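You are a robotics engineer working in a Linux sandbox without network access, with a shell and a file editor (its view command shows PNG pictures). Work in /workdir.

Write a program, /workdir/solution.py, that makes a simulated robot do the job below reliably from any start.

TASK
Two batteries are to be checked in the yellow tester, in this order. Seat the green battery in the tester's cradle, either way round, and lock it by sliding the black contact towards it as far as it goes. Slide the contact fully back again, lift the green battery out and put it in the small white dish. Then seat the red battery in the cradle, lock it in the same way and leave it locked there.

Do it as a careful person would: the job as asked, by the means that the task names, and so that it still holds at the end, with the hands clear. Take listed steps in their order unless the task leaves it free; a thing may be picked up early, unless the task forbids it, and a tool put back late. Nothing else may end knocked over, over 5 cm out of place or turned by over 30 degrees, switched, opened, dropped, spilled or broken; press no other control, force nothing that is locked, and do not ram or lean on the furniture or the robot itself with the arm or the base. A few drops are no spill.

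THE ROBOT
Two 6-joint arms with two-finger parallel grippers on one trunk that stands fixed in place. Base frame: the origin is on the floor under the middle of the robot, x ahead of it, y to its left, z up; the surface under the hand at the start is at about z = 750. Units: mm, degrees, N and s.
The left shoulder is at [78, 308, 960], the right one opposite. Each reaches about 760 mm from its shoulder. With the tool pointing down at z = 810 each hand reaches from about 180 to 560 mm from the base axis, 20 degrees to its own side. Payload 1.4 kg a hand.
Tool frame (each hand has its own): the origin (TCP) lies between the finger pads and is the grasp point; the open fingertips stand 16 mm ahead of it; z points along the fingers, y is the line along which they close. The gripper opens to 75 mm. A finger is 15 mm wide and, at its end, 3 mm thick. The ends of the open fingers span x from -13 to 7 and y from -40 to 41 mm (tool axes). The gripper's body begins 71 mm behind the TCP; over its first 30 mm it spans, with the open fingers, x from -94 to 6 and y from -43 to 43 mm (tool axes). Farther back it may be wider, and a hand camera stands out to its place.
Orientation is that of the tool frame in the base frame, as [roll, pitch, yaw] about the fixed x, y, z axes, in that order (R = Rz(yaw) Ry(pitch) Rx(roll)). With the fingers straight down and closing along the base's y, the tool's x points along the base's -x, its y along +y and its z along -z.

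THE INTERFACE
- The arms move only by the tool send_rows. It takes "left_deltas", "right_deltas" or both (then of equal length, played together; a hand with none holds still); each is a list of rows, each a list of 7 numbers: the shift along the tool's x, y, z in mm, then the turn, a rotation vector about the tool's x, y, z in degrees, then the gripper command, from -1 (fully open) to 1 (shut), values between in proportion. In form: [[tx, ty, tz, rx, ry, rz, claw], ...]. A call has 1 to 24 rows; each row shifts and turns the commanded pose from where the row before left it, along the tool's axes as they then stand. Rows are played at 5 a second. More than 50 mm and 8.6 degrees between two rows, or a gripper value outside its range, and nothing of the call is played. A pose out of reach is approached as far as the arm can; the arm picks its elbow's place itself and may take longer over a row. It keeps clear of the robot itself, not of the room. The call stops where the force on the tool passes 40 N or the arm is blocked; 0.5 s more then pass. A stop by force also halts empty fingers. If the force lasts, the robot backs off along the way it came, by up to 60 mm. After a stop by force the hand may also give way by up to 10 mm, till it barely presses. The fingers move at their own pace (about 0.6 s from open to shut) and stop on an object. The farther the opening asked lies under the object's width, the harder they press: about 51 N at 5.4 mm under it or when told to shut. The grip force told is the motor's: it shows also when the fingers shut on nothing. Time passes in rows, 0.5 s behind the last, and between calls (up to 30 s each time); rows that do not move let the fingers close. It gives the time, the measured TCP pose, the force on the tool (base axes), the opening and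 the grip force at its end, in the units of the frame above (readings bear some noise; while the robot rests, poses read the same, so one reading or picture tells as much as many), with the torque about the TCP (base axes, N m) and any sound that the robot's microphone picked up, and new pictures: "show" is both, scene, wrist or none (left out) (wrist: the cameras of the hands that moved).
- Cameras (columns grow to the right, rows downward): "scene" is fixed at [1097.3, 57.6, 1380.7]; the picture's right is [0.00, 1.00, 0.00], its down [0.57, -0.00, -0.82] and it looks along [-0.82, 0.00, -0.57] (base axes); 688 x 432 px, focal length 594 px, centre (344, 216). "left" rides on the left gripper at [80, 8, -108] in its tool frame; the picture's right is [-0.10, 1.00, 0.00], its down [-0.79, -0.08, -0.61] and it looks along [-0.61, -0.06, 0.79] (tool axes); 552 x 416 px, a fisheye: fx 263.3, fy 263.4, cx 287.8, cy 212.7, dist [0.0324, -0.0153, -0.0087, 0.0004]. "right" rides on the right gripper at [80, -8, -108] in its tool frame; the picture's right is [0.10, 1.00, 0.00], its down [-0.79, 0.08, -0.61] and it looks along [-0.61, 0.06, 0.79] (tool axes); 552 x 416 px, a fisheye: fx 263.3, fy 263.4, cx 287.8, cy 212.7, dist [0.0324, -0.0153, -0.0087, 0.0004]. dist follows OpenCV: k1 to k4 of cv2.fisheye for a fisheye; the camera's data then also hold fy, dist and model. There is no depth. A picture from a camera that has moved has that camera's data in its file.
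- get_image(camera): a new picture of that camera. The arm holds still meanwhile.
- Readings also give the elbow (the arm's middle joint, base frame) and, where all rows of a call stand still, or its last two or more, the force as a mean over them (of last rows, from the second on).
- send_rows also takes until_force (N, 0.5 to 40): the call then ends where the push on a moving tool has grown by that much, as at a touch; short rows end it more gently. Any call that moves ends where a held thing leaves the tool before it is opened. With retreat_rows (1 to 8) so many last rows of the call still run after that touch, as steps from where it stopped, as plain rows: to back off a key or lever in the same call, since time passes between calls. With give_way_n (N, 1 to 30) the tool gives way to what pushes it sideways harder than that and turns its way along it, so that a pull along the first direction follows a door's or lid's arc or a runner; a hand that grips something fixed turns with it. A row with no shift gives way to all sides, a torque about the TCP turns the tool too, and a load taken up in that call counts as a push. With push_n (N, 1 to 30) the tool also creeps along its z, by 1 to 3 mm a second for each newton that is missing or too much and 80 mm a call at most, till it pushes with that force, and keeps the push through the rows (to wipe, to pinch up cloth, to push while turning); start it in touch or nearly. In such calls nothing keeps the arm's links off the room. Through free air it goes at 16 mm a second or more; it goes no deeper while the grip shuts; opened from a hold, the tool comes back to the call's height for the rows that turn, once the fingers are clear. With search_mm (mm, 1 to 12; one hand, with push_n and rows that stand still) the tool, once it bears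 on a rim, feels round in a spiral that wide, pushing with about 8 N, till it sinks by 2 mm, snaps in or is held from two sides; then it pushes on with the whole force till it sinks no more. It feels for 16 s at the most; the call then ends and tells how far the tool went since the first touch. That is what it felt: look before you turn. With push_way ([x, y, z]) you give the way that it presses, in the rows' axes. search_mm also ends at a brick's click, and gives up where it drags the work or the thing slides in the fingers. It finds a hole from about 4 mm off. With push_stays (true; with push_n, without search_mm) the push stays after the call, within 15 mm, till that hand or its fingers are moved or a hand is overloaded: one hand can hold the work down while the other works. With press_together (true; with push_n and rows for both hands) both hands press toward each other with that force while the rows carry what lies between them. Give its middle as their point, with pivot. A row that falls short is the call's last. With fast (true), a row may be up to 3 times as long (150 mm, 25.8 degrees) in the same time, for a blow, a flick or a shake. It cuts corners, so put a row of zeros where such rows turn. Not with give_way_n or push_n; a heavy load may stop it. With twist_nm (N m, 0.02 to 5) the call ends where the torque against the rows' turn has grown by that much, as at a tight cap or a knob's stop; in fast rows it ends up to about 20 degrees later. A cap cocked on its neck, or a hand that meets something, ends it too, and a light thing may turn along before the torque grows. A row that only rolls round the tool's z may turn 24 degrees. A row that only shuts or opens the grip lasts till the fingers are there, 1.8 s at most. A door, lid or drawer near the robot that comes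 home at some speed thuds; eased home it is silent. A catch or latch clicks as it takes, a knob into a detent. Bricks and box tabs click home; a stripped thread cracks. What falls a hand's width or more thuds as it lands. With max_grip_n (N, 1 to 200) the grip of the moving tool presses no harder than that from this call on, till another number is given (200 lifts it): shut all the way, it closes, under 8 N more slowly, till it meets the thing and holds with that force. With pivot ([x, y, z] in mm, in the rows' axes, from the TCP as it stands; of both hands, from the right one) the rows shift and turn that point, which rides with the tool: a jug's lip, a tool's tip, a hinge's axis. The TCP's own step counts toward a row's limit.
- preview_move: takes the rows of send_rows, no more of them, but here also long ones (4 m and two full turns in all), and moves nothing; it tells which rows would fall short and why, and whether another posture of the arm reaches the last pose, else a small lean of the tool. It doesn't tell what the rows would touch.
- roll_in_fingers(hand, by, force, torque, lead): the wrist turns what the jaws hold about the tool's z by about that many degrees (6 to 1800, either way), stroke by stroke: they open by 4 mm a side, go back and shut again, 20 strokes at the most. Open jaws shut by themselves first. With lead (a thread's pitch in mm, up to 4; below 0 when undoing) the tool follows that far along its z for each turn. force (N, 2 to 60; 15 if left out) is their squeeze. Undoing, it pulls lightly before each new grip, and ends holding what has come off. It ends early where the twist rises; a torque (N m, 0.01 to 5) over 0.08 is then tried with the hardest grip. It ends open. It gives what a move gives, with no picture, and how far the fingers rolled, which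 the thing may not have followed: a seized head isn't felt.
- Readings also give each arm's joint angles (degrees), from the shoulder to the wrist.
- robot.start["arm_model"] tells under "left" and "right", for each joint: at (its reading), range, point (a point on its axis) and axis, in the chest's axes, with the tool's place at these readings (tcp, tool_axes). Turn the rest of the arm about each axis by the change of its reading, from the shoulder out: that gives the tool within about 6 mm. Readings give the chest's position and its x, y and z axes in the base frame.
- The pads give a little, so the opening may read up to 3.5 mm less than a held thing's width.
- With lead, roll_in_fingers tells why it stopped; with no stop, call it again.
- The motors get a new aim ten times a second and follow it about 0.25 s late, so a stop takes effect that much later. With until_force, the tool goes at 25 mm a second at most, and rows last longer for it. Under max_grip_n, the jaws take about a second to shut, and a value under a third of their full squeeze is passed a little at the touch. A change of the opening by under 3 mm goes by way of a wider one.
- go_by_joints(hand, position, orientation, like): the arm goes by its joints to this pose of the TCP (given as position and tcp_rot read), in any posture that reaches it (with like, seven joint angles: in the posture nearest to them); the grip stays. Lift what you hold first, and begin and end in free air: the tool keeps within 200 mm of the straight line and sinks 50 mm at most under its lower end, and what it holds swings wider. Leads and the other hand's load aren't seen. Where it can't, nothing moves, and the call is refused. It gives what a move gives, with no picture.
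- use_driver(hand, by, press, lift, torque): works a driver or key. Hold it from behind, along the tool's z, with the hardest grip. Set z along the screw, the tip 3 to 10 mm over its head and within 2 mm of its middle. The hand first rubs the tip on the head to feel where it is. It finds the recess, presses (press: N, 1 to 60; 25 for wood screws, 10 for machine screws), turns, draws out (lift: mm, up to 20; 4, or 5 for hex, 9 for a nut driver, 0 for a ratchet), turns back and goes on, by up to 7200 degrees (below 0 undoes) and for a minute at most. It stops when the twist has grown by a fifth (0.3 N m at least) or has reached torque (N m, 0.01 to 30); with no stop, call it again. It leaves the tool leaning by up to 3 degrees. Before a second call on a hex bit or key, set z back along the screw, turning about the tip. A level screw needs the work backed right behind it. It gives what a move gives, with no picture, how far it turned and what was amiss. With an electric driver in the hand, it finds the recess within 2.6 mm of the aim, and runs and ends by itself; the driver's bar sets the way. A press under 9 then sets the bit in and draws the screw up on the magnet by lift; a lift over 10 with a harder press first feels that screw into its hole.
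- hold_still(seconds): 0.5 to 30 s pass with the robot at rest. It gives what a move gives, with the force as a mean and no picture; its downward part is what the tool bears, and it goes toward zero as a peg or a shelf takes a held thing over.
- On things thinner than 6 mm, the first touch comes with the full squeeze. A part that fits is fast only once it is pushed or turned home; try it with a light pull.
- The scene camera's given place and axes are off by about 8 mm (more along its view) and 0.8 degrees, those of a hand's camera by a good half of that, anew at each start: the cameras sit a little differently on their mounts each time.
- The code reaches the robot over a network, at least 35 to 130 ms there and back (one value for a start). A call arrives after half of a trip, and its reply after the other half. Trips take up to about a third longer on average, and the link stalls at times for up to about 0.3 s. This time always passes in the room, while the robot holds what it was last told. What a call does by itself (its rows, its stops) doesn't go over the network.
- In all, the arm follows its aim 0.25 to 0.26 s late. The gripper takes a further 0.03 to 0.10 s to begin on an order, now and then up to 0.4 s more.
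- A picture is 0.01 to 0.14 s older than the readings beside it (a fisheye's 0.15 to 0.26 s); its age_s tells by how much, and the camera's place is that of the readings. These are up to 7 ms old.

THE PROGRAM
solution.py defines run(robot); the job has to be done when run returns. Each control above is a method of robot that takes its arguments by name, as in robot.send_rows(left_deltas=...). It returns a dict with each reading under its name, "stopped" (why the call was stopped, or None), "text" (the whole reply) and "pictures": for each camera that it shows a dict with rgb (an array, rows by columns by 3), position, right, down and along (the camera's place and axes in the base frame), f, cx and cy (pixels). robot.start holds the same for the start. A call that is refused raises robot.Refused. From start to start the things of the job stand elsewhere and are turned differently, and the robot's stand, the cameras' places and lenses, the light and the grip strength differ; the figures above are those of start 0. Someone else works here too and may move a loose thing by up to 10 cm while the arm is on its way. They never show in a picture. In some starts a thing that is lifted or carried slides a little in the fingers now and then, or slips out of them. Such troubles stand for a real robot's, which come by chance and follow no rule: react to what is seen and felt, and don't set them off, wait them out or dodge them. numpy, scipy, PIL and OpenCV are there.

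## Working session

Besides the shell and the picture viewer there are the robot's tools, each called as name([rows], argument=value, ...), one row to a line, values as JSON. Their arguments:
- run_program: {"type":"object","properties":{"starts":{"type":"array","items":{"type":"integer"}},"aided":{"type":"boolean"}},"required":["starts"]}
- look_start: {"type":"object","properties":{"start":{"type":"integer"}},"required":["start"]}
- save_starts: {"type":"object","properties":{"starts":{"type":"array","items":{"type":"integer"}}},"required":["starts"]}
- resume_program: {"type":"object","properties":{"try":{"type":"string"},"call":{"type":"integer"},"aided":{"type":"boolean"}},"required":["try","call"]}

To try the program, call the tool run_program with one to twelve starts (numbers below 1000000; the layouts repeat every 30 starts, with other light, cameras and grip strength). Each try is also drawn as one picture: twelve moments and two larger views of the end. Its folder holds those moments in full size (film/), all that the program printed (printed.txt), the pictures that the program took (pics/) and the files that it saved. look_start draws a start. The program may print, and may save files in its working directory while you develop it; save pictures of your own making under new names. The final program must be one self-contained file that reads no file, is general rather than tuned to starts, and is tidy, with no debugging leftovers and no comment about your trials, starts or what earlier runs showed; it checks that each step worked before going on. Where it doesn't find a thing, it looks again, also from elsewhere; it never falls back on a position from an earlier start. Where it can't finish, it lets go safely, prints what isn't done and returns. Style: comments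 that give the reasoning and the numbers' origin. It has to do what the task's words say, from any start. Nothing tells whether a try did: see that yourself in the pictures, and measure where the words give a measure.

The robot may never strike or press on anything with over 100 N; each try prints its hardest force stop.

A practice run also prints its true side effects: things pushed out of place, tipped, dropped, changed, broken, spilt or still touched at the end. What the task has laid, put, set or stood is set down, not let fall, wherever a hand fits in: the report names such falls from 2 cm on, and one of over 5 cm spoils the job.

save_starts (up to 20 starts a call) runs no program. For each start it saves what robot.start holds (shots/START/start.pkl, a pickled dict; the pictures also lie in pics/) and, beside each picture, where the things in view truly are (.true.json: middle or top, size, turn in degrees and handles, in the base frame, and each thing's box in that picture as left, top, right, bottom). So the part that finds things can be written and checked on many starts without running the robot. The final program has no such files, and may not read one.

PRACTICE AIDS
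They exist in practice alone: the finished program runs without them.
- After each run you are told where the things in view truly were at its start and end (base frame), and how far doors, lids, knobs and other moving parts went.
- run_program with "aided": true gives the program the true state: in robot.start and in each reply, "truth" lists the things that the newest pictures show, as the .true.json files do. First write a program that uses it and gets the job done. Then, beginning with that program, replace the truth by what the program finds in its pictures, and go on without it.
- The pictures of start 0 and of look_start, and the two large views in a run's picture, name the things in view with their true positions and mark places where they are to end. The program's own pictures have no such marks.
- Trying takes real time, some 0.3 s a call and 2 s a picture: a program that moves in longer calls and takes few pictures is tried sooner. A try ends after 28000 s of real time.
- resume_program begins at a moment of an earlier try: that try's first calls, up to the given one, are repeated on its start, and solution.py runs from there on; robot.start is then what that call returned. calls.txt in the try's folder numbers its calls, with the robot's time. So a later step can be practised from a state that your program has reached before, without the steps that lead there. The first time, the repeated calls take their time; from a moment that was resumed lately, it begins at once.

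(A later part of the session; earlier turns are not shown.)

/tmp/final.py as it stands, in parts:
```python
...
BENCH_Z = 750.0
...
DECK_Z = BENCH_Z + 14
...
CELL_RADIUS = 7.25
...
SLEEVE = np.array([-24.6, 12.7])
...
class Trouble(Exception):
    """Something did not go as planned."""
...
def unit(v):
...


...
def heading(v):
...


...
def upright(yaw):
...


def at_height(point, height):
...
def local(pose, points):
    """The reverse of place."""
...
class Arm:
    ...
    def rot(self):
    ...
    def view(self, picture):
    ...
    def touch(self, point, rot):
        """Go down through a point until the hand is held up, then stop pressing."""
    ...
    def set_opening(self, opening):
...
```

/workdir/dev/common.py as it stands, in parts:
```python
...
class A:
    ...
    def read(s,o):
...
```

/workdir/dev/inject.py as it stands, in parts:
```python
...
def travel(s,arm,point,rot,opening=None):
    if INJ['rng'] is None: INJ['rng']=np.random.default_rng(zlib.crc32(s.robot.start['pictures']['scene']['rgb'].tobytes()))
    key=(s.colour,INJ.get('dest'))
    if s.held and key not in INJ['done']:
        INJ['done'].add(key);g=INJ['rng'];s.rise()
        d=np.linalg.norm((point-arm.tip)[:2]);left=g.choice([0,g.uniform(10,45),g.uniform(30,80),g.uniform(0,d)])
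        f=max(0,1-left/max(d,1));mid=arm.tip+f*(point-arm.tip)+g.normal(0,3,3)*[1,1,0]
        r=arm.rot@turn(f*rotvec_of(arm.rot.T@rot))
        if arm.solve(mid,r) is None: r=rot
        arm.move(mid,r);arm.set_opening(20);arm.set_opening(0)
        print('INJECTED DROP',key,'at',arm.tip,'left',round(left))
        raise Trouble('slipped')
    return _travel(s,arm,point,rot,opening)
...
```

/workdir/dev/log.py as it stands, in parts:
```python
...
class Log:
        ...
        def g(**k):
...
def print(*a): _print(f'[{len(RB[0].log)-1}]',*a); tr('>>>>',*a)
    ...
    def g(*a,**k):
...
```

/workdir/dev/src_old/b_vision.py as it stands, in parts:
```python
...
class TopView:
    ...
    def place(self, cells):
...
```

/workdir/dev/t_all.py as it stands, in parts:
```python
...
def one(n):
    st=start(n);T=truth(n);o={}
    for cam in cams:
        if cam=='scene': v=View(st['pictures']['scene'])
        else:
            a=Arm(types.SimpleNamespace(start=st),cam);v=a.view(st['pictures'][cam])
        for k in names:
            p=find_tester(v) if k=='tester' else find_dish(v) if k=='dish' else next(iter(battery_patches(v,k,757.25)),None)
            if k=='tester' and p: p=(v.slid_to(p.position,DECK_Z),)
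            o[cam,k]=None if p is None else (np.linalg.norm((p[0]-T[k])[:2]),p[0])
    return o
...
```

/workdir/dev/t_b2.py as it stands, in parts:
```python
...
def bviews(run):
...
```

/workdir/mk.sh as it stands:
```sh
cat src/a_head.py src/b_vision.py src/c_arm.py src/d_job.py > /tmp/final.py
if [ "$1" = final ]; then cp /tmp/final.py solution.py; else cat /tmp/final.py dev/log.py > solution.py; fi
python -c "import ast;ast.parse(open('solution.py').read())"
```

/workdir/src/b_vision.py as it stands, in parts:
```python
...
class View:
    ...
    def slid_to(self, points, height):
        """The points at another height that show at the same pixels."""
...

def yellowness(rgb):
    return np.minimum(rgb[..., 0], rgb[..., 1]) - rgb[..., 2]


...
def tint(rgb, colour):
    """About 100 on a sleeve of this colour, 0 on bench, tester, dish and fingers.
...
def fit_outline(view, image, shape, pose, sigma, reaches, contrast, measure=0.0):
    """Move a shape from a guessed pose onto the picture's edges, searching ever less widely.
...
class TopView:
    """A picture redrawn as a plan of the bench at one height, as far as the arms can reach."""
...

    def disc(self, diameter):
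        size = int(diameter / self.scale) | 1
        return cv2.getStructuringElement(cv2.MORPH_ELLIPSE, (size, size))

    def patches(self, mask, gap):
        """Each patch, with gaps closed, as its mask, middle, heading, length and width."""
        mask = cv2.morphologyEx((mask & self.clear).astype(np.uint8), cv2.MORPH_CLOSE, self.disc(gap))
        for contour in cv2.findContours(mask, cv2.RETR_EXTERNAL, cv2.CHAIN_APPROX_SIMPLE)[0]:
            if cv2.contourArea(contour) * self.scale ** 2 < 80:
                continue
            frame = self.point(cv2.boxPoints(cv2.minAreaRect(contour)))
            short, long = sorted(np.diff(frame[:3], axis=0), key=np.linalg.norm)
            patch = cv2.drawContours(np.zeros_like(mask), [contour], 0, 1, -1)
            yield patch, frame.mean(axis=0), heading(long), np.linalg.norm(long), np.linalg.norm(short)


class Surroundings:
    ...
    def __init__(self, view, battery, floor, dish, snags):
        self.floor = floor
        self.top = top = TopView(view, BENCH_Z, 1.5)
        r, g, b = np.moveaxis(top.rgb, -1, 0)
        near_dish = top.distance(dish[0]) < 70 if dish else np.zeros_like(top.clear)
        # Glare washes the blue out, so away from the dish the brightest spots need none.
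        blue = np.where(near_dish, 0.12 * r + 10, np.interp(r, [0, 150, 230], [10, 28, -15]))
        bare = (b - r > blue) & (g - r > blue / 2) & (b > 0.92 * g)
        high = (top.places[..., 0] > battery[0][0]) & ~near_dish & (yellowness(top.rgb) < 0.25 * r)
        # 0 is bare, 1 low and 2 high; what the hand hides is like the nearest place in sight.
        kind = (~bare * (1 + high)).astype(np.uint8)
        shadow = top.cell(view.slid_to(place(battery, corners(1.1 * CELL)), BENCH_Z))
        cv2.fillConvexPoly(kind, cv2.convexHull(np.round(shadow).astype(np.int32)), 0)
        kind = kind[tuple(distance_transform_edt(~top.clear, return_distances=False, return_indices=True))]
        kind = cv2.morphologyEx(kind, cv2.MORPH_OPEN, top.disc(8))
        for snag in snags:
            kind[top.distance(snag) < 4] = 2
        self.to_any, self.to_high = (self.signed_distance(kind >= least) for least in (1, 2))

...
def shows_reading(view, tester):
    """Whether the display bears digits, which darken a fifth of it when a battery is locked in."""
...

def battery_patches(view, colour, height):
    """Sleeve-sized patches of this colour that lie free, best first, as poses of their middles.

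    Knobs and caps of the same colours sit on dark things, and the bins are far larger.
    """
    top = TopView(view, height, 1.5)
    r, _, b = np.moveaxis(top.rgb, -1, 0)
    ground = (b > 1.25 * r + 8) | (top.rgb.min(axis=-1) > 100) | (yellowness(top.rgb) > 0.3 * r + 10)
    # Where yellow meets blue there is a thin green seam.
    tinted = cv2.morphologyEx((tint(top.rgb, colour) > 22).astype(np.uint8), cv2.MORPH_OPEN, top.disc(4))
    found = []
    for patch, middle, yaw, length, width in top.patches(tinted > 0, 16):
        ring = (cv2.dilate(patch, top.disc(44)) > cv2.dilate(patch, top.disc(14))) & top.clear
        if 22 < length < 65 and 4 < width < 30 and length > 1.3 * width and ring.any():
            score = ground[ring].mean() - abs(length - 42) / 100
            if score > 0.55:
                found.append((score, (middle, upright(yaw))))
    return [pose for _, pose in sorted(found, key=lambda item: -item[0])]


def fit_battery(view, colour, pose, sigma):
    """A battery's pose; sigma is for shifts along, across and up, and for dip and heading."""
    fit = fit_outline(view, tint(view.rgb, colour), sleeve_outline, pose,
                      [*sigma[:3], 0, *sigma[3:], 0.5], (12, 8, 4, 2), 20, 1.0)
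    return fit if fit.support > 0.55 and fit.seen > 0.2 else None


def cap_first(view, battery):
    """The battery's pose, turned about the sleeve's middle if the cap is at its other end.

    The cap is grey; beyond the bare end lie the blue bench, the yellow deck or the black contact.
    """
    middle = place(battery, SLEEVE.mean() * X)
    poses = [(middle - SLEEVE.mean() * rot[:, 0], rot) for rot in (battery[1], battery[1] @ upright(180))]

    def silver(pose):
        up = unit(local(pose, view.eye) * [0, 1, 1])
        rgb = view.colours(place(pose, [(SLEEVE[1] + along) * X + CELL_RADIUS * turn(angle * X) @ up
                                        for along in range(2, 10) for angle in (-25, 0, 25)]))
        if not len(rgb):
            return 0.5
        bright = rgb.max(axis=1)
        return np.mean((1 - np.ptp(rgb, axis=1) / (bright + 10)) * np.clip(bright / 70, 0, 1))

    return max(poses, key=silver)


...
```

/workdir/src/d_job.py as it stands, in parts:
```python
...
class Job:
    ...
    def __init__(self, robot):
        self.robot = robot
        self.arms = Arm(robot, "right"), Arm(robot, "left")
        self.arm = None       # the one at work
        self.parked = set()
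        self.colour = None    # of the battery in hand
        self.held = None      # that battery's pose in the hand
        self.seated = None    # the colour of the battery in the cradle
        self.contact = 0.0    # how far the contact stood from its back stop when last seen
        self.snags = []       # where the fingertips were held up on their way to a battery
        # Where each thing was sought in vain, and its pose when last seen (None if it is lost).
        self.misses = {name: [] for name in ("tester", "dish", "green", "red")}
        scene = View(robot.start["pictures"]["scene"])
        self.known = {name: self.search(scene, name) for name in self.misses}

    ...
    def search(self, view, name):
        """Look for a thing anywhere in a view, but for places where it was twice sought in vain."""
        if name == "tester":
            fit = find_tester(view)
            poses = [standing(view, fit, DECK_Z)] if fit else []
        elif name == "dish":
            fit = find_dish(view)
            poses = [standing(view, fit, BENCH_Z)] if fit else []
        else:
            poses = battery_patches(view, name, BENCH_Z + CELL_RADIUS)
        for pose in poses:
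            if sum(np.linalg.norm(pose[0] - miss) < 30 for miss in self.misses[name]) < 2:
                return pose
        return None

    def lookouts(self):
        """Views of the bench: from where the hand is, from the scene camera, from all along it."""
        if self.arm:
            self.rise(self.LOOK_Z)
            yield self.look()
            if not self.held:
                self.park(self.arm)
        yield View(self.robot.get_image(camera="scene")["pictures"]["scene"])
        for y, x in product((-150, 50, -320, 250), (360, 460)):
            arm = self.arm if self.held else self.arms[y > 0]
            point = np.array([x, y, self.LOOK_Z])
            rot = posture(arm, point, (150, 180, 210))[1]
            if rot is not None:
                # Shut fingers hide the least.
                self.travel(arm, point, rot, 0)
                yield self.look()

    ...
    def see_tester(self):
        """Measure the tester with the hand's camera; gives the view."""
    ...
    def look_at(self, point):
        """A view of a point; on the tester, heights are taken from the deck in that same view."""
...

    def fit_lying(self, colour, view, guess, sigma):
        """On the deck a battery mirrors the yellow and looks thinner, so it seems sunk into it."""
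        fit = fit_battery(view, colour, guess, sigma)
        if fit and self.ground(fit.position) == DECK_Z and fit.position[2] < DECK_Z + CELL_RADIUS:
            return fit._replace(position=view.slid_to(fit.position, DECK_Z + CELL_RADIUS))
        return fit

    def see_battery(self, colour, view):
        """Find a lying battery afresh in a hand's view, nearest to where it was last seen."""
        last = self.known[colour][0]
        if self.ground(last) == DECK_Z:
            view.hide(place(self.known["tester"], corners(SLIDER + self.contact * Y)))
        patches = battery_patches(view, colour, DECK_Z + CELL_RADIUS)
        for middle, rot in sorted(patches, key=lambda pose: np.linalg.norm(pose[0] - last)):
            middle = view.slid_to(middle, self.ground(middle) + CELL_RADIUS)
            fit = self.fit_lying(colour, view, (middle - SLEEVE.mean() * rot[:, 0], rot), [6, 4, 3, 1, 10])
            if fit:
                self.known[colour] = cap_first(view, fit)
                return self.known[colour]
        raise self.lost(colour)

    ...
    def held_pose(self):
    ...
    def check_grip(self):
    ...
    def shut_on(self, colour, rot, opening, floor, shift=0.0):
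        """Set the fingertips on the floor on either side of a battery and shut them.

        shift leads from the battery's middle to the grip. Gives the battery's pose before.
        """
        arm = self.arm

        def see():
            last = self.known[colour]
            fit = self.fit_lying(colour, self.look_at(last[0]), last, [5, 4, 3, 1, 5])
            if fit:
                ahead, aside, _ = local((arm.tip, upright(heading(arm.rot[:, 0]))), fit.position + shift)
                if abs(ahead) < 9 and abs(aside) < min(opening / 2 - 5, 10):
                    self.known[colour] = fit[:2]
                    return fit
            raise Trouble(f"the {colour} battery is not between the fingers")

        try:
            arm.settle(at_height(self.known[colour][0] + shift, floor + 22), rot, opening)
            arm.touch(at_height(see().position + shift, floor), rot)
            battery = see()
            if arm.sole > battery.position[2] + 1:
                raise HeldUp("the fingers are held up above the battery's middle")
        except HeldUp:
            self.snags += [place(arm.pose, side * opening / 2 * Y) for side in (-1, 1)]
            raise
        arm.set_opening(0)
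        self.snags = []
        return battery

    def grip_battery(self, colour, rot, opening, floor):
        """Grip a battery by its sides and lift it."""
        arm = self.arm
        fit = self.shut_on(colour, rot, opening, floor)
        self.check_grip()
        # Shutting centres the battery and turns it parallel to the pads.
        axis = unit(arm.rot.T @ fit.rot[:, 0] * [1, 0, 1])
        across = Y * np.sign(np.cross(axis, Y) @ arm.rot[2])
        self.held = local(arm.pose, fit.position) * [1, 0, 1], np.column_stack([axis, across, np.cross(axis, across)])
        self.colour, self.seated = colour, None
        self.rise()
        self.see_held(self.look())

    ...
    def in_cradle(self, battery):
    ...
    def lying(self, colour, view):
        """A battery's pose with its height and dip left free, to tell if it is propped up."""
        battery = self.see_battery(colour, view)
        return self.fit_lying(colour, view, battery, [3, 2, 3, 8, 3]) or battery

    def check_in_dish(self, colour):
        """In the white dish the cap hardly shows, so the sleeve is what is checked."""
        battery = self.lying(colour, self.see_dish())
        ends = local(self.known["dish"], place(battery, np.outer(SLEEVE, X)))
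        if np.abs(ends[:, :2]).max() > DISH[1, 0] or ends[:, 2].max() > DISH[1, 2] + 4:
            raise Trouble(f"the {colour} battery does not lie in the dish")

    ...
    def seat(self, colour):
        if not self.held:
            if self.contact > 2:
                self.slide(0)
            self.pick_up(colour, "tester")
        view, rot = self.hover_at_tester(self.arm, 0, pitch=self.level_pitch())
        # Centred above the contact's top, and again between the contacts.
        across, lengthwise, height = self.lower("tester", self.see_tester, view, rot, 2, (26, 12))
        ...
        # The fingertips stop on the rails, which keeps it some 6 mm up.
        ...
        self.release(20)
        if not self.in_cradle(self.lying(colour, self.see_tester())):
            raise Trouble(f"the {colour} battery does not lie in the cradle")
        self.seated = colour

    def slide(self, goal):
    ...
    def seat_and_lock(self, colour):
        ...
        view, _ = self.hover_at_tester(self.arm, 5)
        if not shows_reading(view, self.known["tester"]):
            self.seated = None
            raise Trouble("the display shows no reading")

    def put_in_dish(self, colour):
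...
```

View /tmp/m.png

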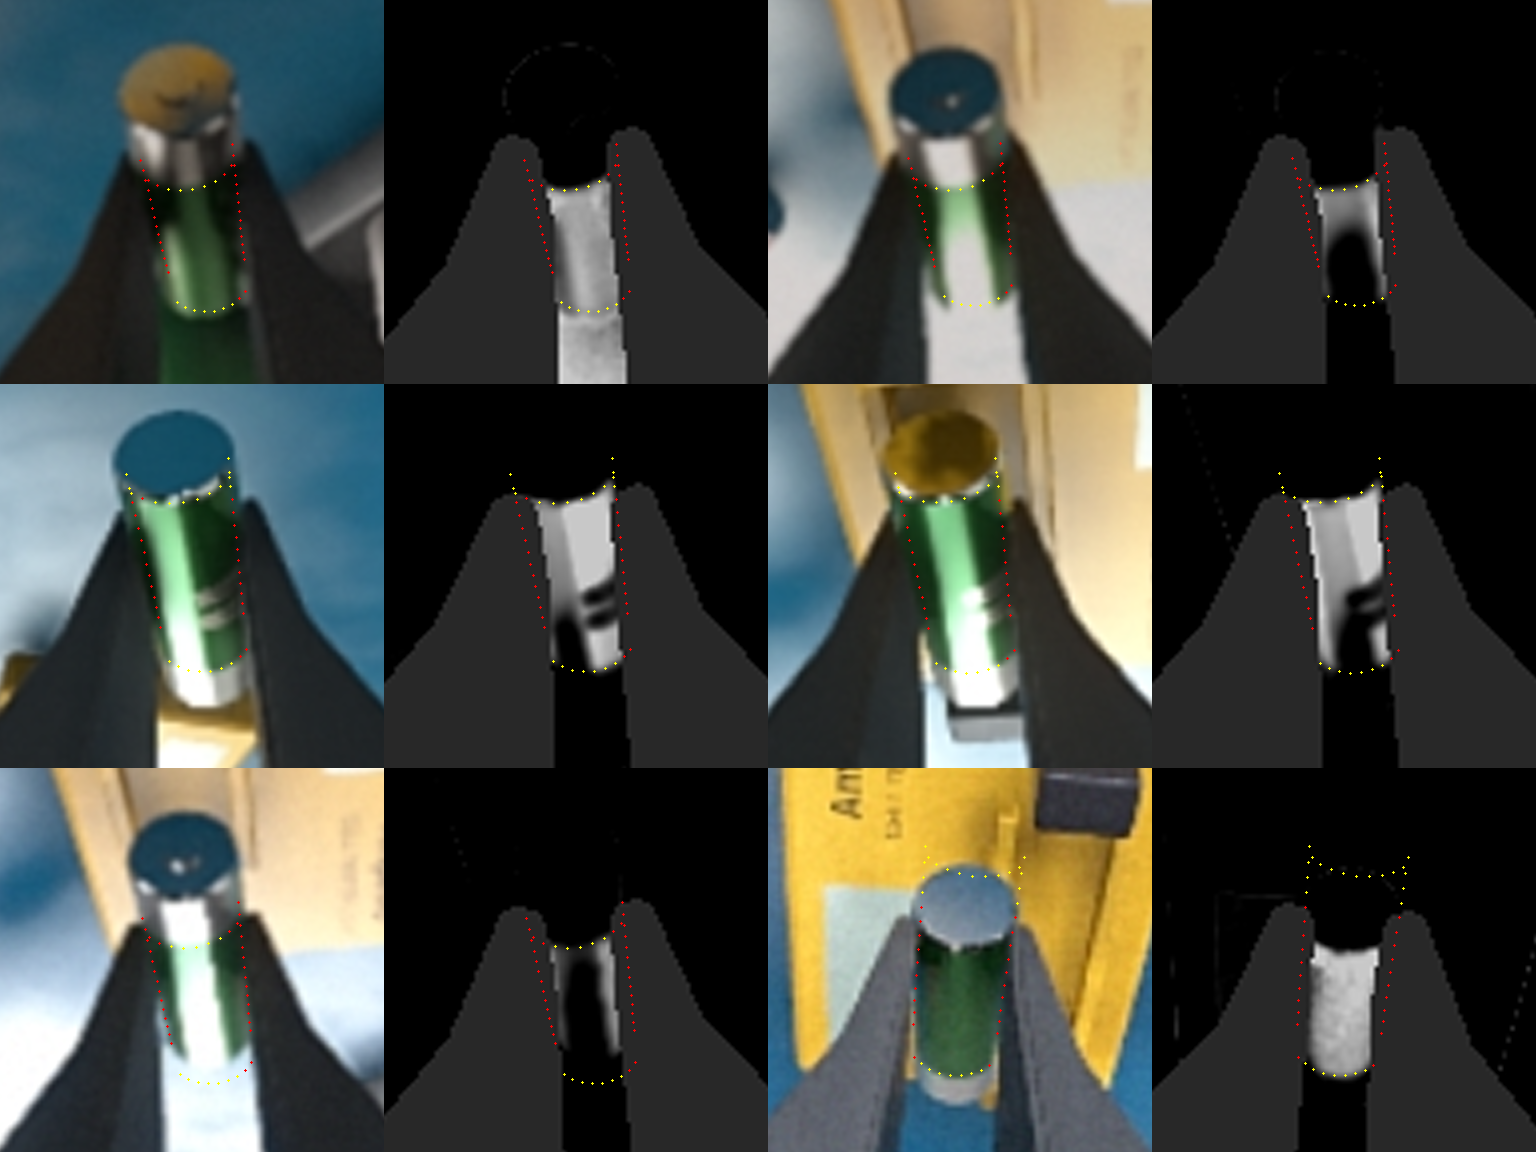

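```bash
cd /workdir; cp -r src /tmp/src_bak1; python - <<'E'
p='src/b_vision.py';s=open(p).read()
old=s[s.index("    r, _, b = np.moveaxis(top.rgb, -1, 0)\n    ground ="):s.index("        ring = (cv2.dilate(patch")]
s=s.replace(old,'''    r, _, b = np.moveaxis(top.rgb, -1, 0)
    blue, yellow = b > 1.25 * r + 8, yellowness(top.rgb) > 0.3 * r + 10
    ground = blue | yellow | (top.rgb.min(axis=-1) > 100)
    # Where yellow meets blue there is a thin green seam.
    seam = top.grown(blue, 7) & top.grown(yellow, 7)
    found = []
    for patch, middle, yaw, length, width in top.patches((tint(top.rgb, colour) > 22) & ~seam, 16):
''')
s=s.replace("ring = (cv2.dilate(patch, top.disc(44)) > cv2.dilate(patch, top.disc(14))) & top.clear","ring = top.grown(patch, 44) & ~top.grown(patch, 14) & top.clear")
s=s.replace('''    def disc(self, diameter):
        size = int(diameter / self.scale) | 1
        return cv2.getStructuringElement(cv2.MORPH_ELLIPSE, (size, size))
''','''    def grown(self, mask, diameter):
        return cv2.dilate(mask.astype(np.uint8), disc(diameter / self.scale)) > 0
''')
s=s.replace("cv2.MORPH_CLOSE, self.disc(gap))","cv2.MORPH_CLOSE, disc(gap / self.scale))").replace("cv2.MORPH_OPEN, top.disc(8))","cv2.MORPH_OPEN, disc(8 / top.scale))")
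s=s.replace('''def yellowness(rgb):''','''def disc(diameter):
    return cv2.getStructuringElement(cv2.MORPH_ELLIPSE, (int(diameter) | 1,) * 2)


def yellowness(rgb):''')
a=s.index("def fit_battery(");b=s.index("def cap_first(")
s=s[:a]+'''def fit_battery(view, colour, pose, sigma):
    """A battery's fit; sigma is for shifts along, across and up, and for dip and heading."""
    # Closing fills in the label and the highlight that runs along the sleeve.
    image = cv2.morphologyEx(tint(view.rgb, colour), cv2.MORPH_CLOSE, disc(13))
    fit = fit_outline(view, image, sleeve_outline, pose, [*sigma[:3], 0, *sigma[3:], 0.5],
                      (12, 8, 4, 2), 20, 1.0)
    return fit if fit.seen > 0.2 else fit._replace(support=0.0)


'''+s[b:]
open(p,'w').write(s)

p='src/d_job.py';s=open(p).read()
a=s.index("    def fit_lying(");b=s.index("    def see_battery(")
s=s[:a]+'''    def fit_lying(self, colour, view, guess, dip=1.0):
        """A lying battery's pose, or None. It is level within dip unless it is clearly propped up."""
        fit = fit_battery(view, colour, guess, [5, 4, 3, dip, 8])
        if fit.support < 0.7:
            propped = fit_battery(view, colour, guess, [5, 4, 6, 12, 8])
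            if propped.support > fit.support + 0.15:
                fit = propped
        if fit.support < 0.55:
            return None
        # On the deck a battery mirrors the yellow and looks thinner, so it seems sunk into it.
        if self.ground(fit.position) == DECK_Z and fit.position[2] < DECK_Z + CELL_RADIUS:
            return view.slid_to(fit.position, DECK_Z + CELL_RADIUS), fit.rot
        return fit.position, fit.rot

'''+s[b:]
s=s.replace('''            fit = self.fit_lying(colour, view, (middle - SLEEVE.mean() * rot[:, 0], rot), [6, 4, 3, 1, 10])
            if fit:
                self.known[colour] = cap_first(view, fit)
''','''            battery = self.fit_lying(colour, view, (middle - SLEEVE.mean() * rot[:, 0], rot))
            if battery:
                self.known[colour] = cap_first(view, battery)
''')
s=s.replace('''        arm = self.arm
        fit = fit_battery(view, self.colour, self.held_pose(), [5, 0.7, 1.5, 3, 1.5])
        if fit:
            self.held = local(arm.pose, fit.position), arm.rot.T @ fit.rot
''','''        arm, (middle, axes) = self.arm, self.held_pose()
        best = None
        for slid in (0, -8, 8, -16, 16):
            fit = fit_battery(view, self.colour, (middle + slid * axes[:, 0], axes), [5, 0.7, 1.5, 3, 1.5])
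            # The fingers hide the flanks, and glare may hide one rim: the other one is enough.
            if fit.support > (best.support + 0.15 if best else 0.35):
                best = fit
            if fit.support > 0.7:
                break
        if best:
            self.held = local(arm.pose, best.position), arm.rot.T @ best.rot
''')
s=s.replace('''            last = self.known[colour]
            fit = self.fit_lying(colour, self.look_at(last[0]), last, [5, 4, 3, 1, 5])
            if fit:
                ahead, aside, _ = local((arm.tip, upright(heading(arm.rot[:, 0]))), fit.position + shift)
                if abs(ahead) < 9 and abs(aside) < min(opening / 2 - 5, 10):
                    self.known[colour] = fit[:2]
                    return fit
''','''            last = self.known[colour]
            battery = self.fit_lying(colour, self.look_at(last[0]), last)
            if battery:
                ahead, aside, _ = local((arm.tip, upright(heading(arm.rot[:, 0]))), battery[0] + shift)
                if abs(ahead) < 9 and abs(aside) < min(opening / 2 - 5, 10):
                    self.known[colour] = battery
                    return battery[0]
''')
s=s.replace('''            arm.touch(at_height(see().position + shift, floor), rot)
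            battery = see()
            if arm.sole > battery.position[2] + 1:
''','''            arm.touch(at_height(see() + shift, floor), rot)
            if see()[2] + 1 < arm.sole:
''')
s=s.replace('''        self.snags = []
        return battery
''','''        self.snags = []
''')
s=s.replace("shift leads from the battery's middle to the grip. Gives the battery's pose before.","shift leads from the battery's middle to the grip.")
s=s.replace('''        fit = self.shut_on(colour, rot, opening, floor)
        self.check_grip()
        # Shutting centres the battery and turns it parallel to the pads.
        axis = unit(arm.rot.T @ fit.rot[:, 0] * [1, 0, 1])
        across = Y * np.sign(np.cross(axis, Y) @ arm.rot[2])
        self.held = local(arm.pose, fit.position) * [1, 0, 1], np.column_stack([axis, across, np.cross(axis, across)])
''','''        self.shut_on(colour, rot, opening, floor)
        self.check_grip()
        # Shutting centres the battery and turns it parallel to the pads.
        middle, axes = self.known[colour]
        axis = unit(arm.rot.T @ axes[:, 0] * [1, 0, 1])
        across = Y * np.sign(np.cross(axis, Y) @ arm.rot[2])
        self.held = (local(arm.pose, middle) * [1, 0, 1],
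                     np.column_stack([axis, across, np.cross(axis, across)]))
''')
s=s.replace("return self.fit_lying(colour, view, battery, [3, 2, 3, 8, 3]) or battery","return self.fit_lying(colour, view, battery, dip=8) or battery")
s=s.replace('''        if not shows_reading(view, self.known["tester"]):
            self.seated = None
            raise Trouble("the display shows no reading")
''','''        # Glare may wash the digits out; then the battery itself must show in its place.
        if not shows_reading(view, self.known["tester"]):
            self.seated = None
            self.check_in_cradle(colour, view)
''')
s=s.replace('''        if not self.in_cradle(self.lying(colour, self.see_tester())):
            raise Trouble(f"the {colour} battery does not lie in the cradle")
        self.seated = colour
''','''        self.check_in_cradle(colour, self.see_tester())
''')
s=s.replace('''    def check_in_dish(self, colour):''','''    def check_in_cradle(self, colour, view):
        if not self.in_cradle(self.lying(colour, view)):
            raise Trouble(f"the {colour} battery does not lie in the cradle")
        self.seated = colour

    def check_in_dish(self, colour):''')
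open(p,'w').write(s)
E
sh mk.sh
cat > dev/t_b4.py <<'E'
import sys;sys.argv=sys.argv[:1]
exec(open('dev/t_b2.py').read())
def one(run):
    o=[]
    for k,v,col,pose,held,ok,_ in bviews(run):
        if held or not ok: continue
        P=battery_patches(v,col,pose[0][2]);mid=place(pose,SLEEVE.mean()*X)
        d=[np.linalg.norm(p[0]-mid) for p in P]
        o.append((run,k,v.eye[2]-pose[0][2],min(d,default=99),len(P)))
    return o
runs=[r for r in sorted(os.listdir('runs')) if r>='011' and os.path.exists(f'runs/{r}/state.pkl')]
with Pool(2) as P: R=sum(P.map(one,runs),[])
print(len(R),np.percentile([r[3] for r in R],[50,90,97]))
for r in R:
    if r[3]>8 or r[4]>1: print(r[0],r[1],round(r[2]),round(r[3],1),r[4])
E
export OMP_NUM_THREADS=1; time python dev/t_b4.py; python dev/t_all.py scene green red
```

```text
237 [ 5.8  8.4 10. ]
011_start15 81 91 8.5 1
011_start15 101 97 9.1 1
011_start15 104 80 12.0 1
011_start15 120 105 9.6 1
011_start15 120 104 9.0 1
012_start107 11 99 10.0 1
012_start107 14 79 12.4 1
012_start107 30 106 8.3 1
012_start107 30 106 10.0 1
012_start41 9 105 7.1 2
012_start41 12 83 9.2 1
012_start41 99 157 4.6 2
012_start41 101 156 4.8 2
012_start50 28 143 4.3 2
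012_start50 28 142 4.6 2
012_start50 96 118 6.5 2
012_start78 6 156 4.6 2
018_start210 141 128 6.2 2
018_start256 14 96 8.9 1
018_start256 50 129 8.2 1
018_start256 123 104 6.4 2
018_start265 9 89 11.5 1
018_start265 23 100 9.4 1
018_start265 26 79 12.3 1
018_start265 38 108 8.3 1
018_start265 40 111 9.9 1
018_start265 43 96 10.7 1
018_start265 46 77 9.6 1
018_start265 67 107 8.4 1
018_start265 69 113 8.7 1
018_start265 72 98 9.1 1
018_start265 84 106 8.8 1
018_start265 86 114 9.7 1
018_start265 88 98 8.7 1
018_start265 91 79 10.0 1
018_start265 107 105 10.2 1
018_start265 107 106 12.2 1
('scene', 'green') ok 140 of 140 median 13.0 max 38.1
   none 0 []
   wrong []
('scene', 'red') ok 140 of 140 median 13.0 max 42.7
   none 0 []
   wrong []
green in no view []
red in no view []
real	0m20.790s
user	0m28.994s
sys	0m4.508s
```

```bash
cd /workdir; cat > dev/t_b5.py <<'E'
import sys;sys.argv=sys.argv[:1]
exec(open('dev/t_b2.py').read())
def one(run):
    o=[]
    for k,v,col,pose,held,ok,_ in bviews(run):
        if held or not ok: continue
        P=battery_patches(v,col,771.25);mid=place(pose,SLEEVE.mean()*X)
        o.append([min([np.linalg.norm((v.slid_to(p[0],pose[0][2]+h)-mid)[:2]) for p in P],default=99) for h in (0,4,6,7.25,9)])
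    return o
runs=[r for r in sorted(os.listdir('runs')) if r>='011' and os.path.exists(f'runs/{r}/state.pkl')]
with Pool(2) as P: R=sum(P.map(one,runs),[])
print(np.percentile(R,[50,90,100],axis=0))
E
export OMP_NUM_THREADS=1; python dev/t_b5.py
```

```text
[[ 5.7  2.4  0.8  0.8  2.1]
 [ 8.5  3.7  1.8  1.6  3.5]
 [13.   6.2  6.5  8.  10. ]]
```

```bash
cd /workdir; python - <<'E'
p='src/d_job.py';s=open(p).read()
s=s.replace("poses = battery_patches(view, name, BENCH_Z + CELL_RADIUS)","poses = battery_patches(view, name)")
s=s.replace('''        patches = battery_patches(view, colour, DECK_Z + CELL_RADIUS)
        for middle, rot in sorted(patches, key=lambda pose: np.linalg.norm(pose[0] - last)):
            middle = view.slid_to(middle, self.ground(middle) + CELL_RADIUS)
''','''        for top, rot in sorted(battery_patches(view, colour), key=lambda pose: np.linalg.norm(pose[0] - last)):
            floor = self.ground(view.slid_to(top, DECK_Z + 2 * CELL_RADIUS))
            middle = view.slid_to(top, floor + 2 * CELL_RADIUS) - CELL_RADIUS * Z
''')
open(p,'w').write(s)
p='src/b_vision.py';s=open(p).read()
s=s.replace('''def battery_patches(view, colour, height):
    """Sleeve-sized patches of this colour that lie free, best first, as poses of their middles.

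    Knobs and caps of the same colours sit on dark things, and the bins are far larger.
    """
    top = TopView(view, height, 1.5)
''','''def battery_patches(view, colour):
    """Sleeve-sized patches of this colour that lie free, best first, as poses of their tops.

    Knobs and caps of the same colours sit on dark things, and the bins are far larger.
    """
    top = TopView(view, BENCH_Z + 2 * CELL_RADIUS, 1.5)
''')
open(p,'w').write(s)
E
sed -i 's/battery_patches(v,k,757.25)/battery_patches(v,k)/' dev/t_all.py
python - <<'E'
s=open('/workdir/dev/inject.py').read()
s=s.replace("left=g.choice([0,g.uniform(10,45),g.uniform(30,80),g.uniform(0,d)])","left=g.choice([0,d,g.uniform(0,d),g.uniform(0,d),g.uniform(0,d)])")
s=s.replace("arm.set_opening(20);arm.set_opening(0)","arm.set_opening(24);arm.set_opening(24);arm.set_opening(0)")
open('/workdir/dev/inject.py','w').write(s)
E
sh mk.sh
```

```text
(no output)
```

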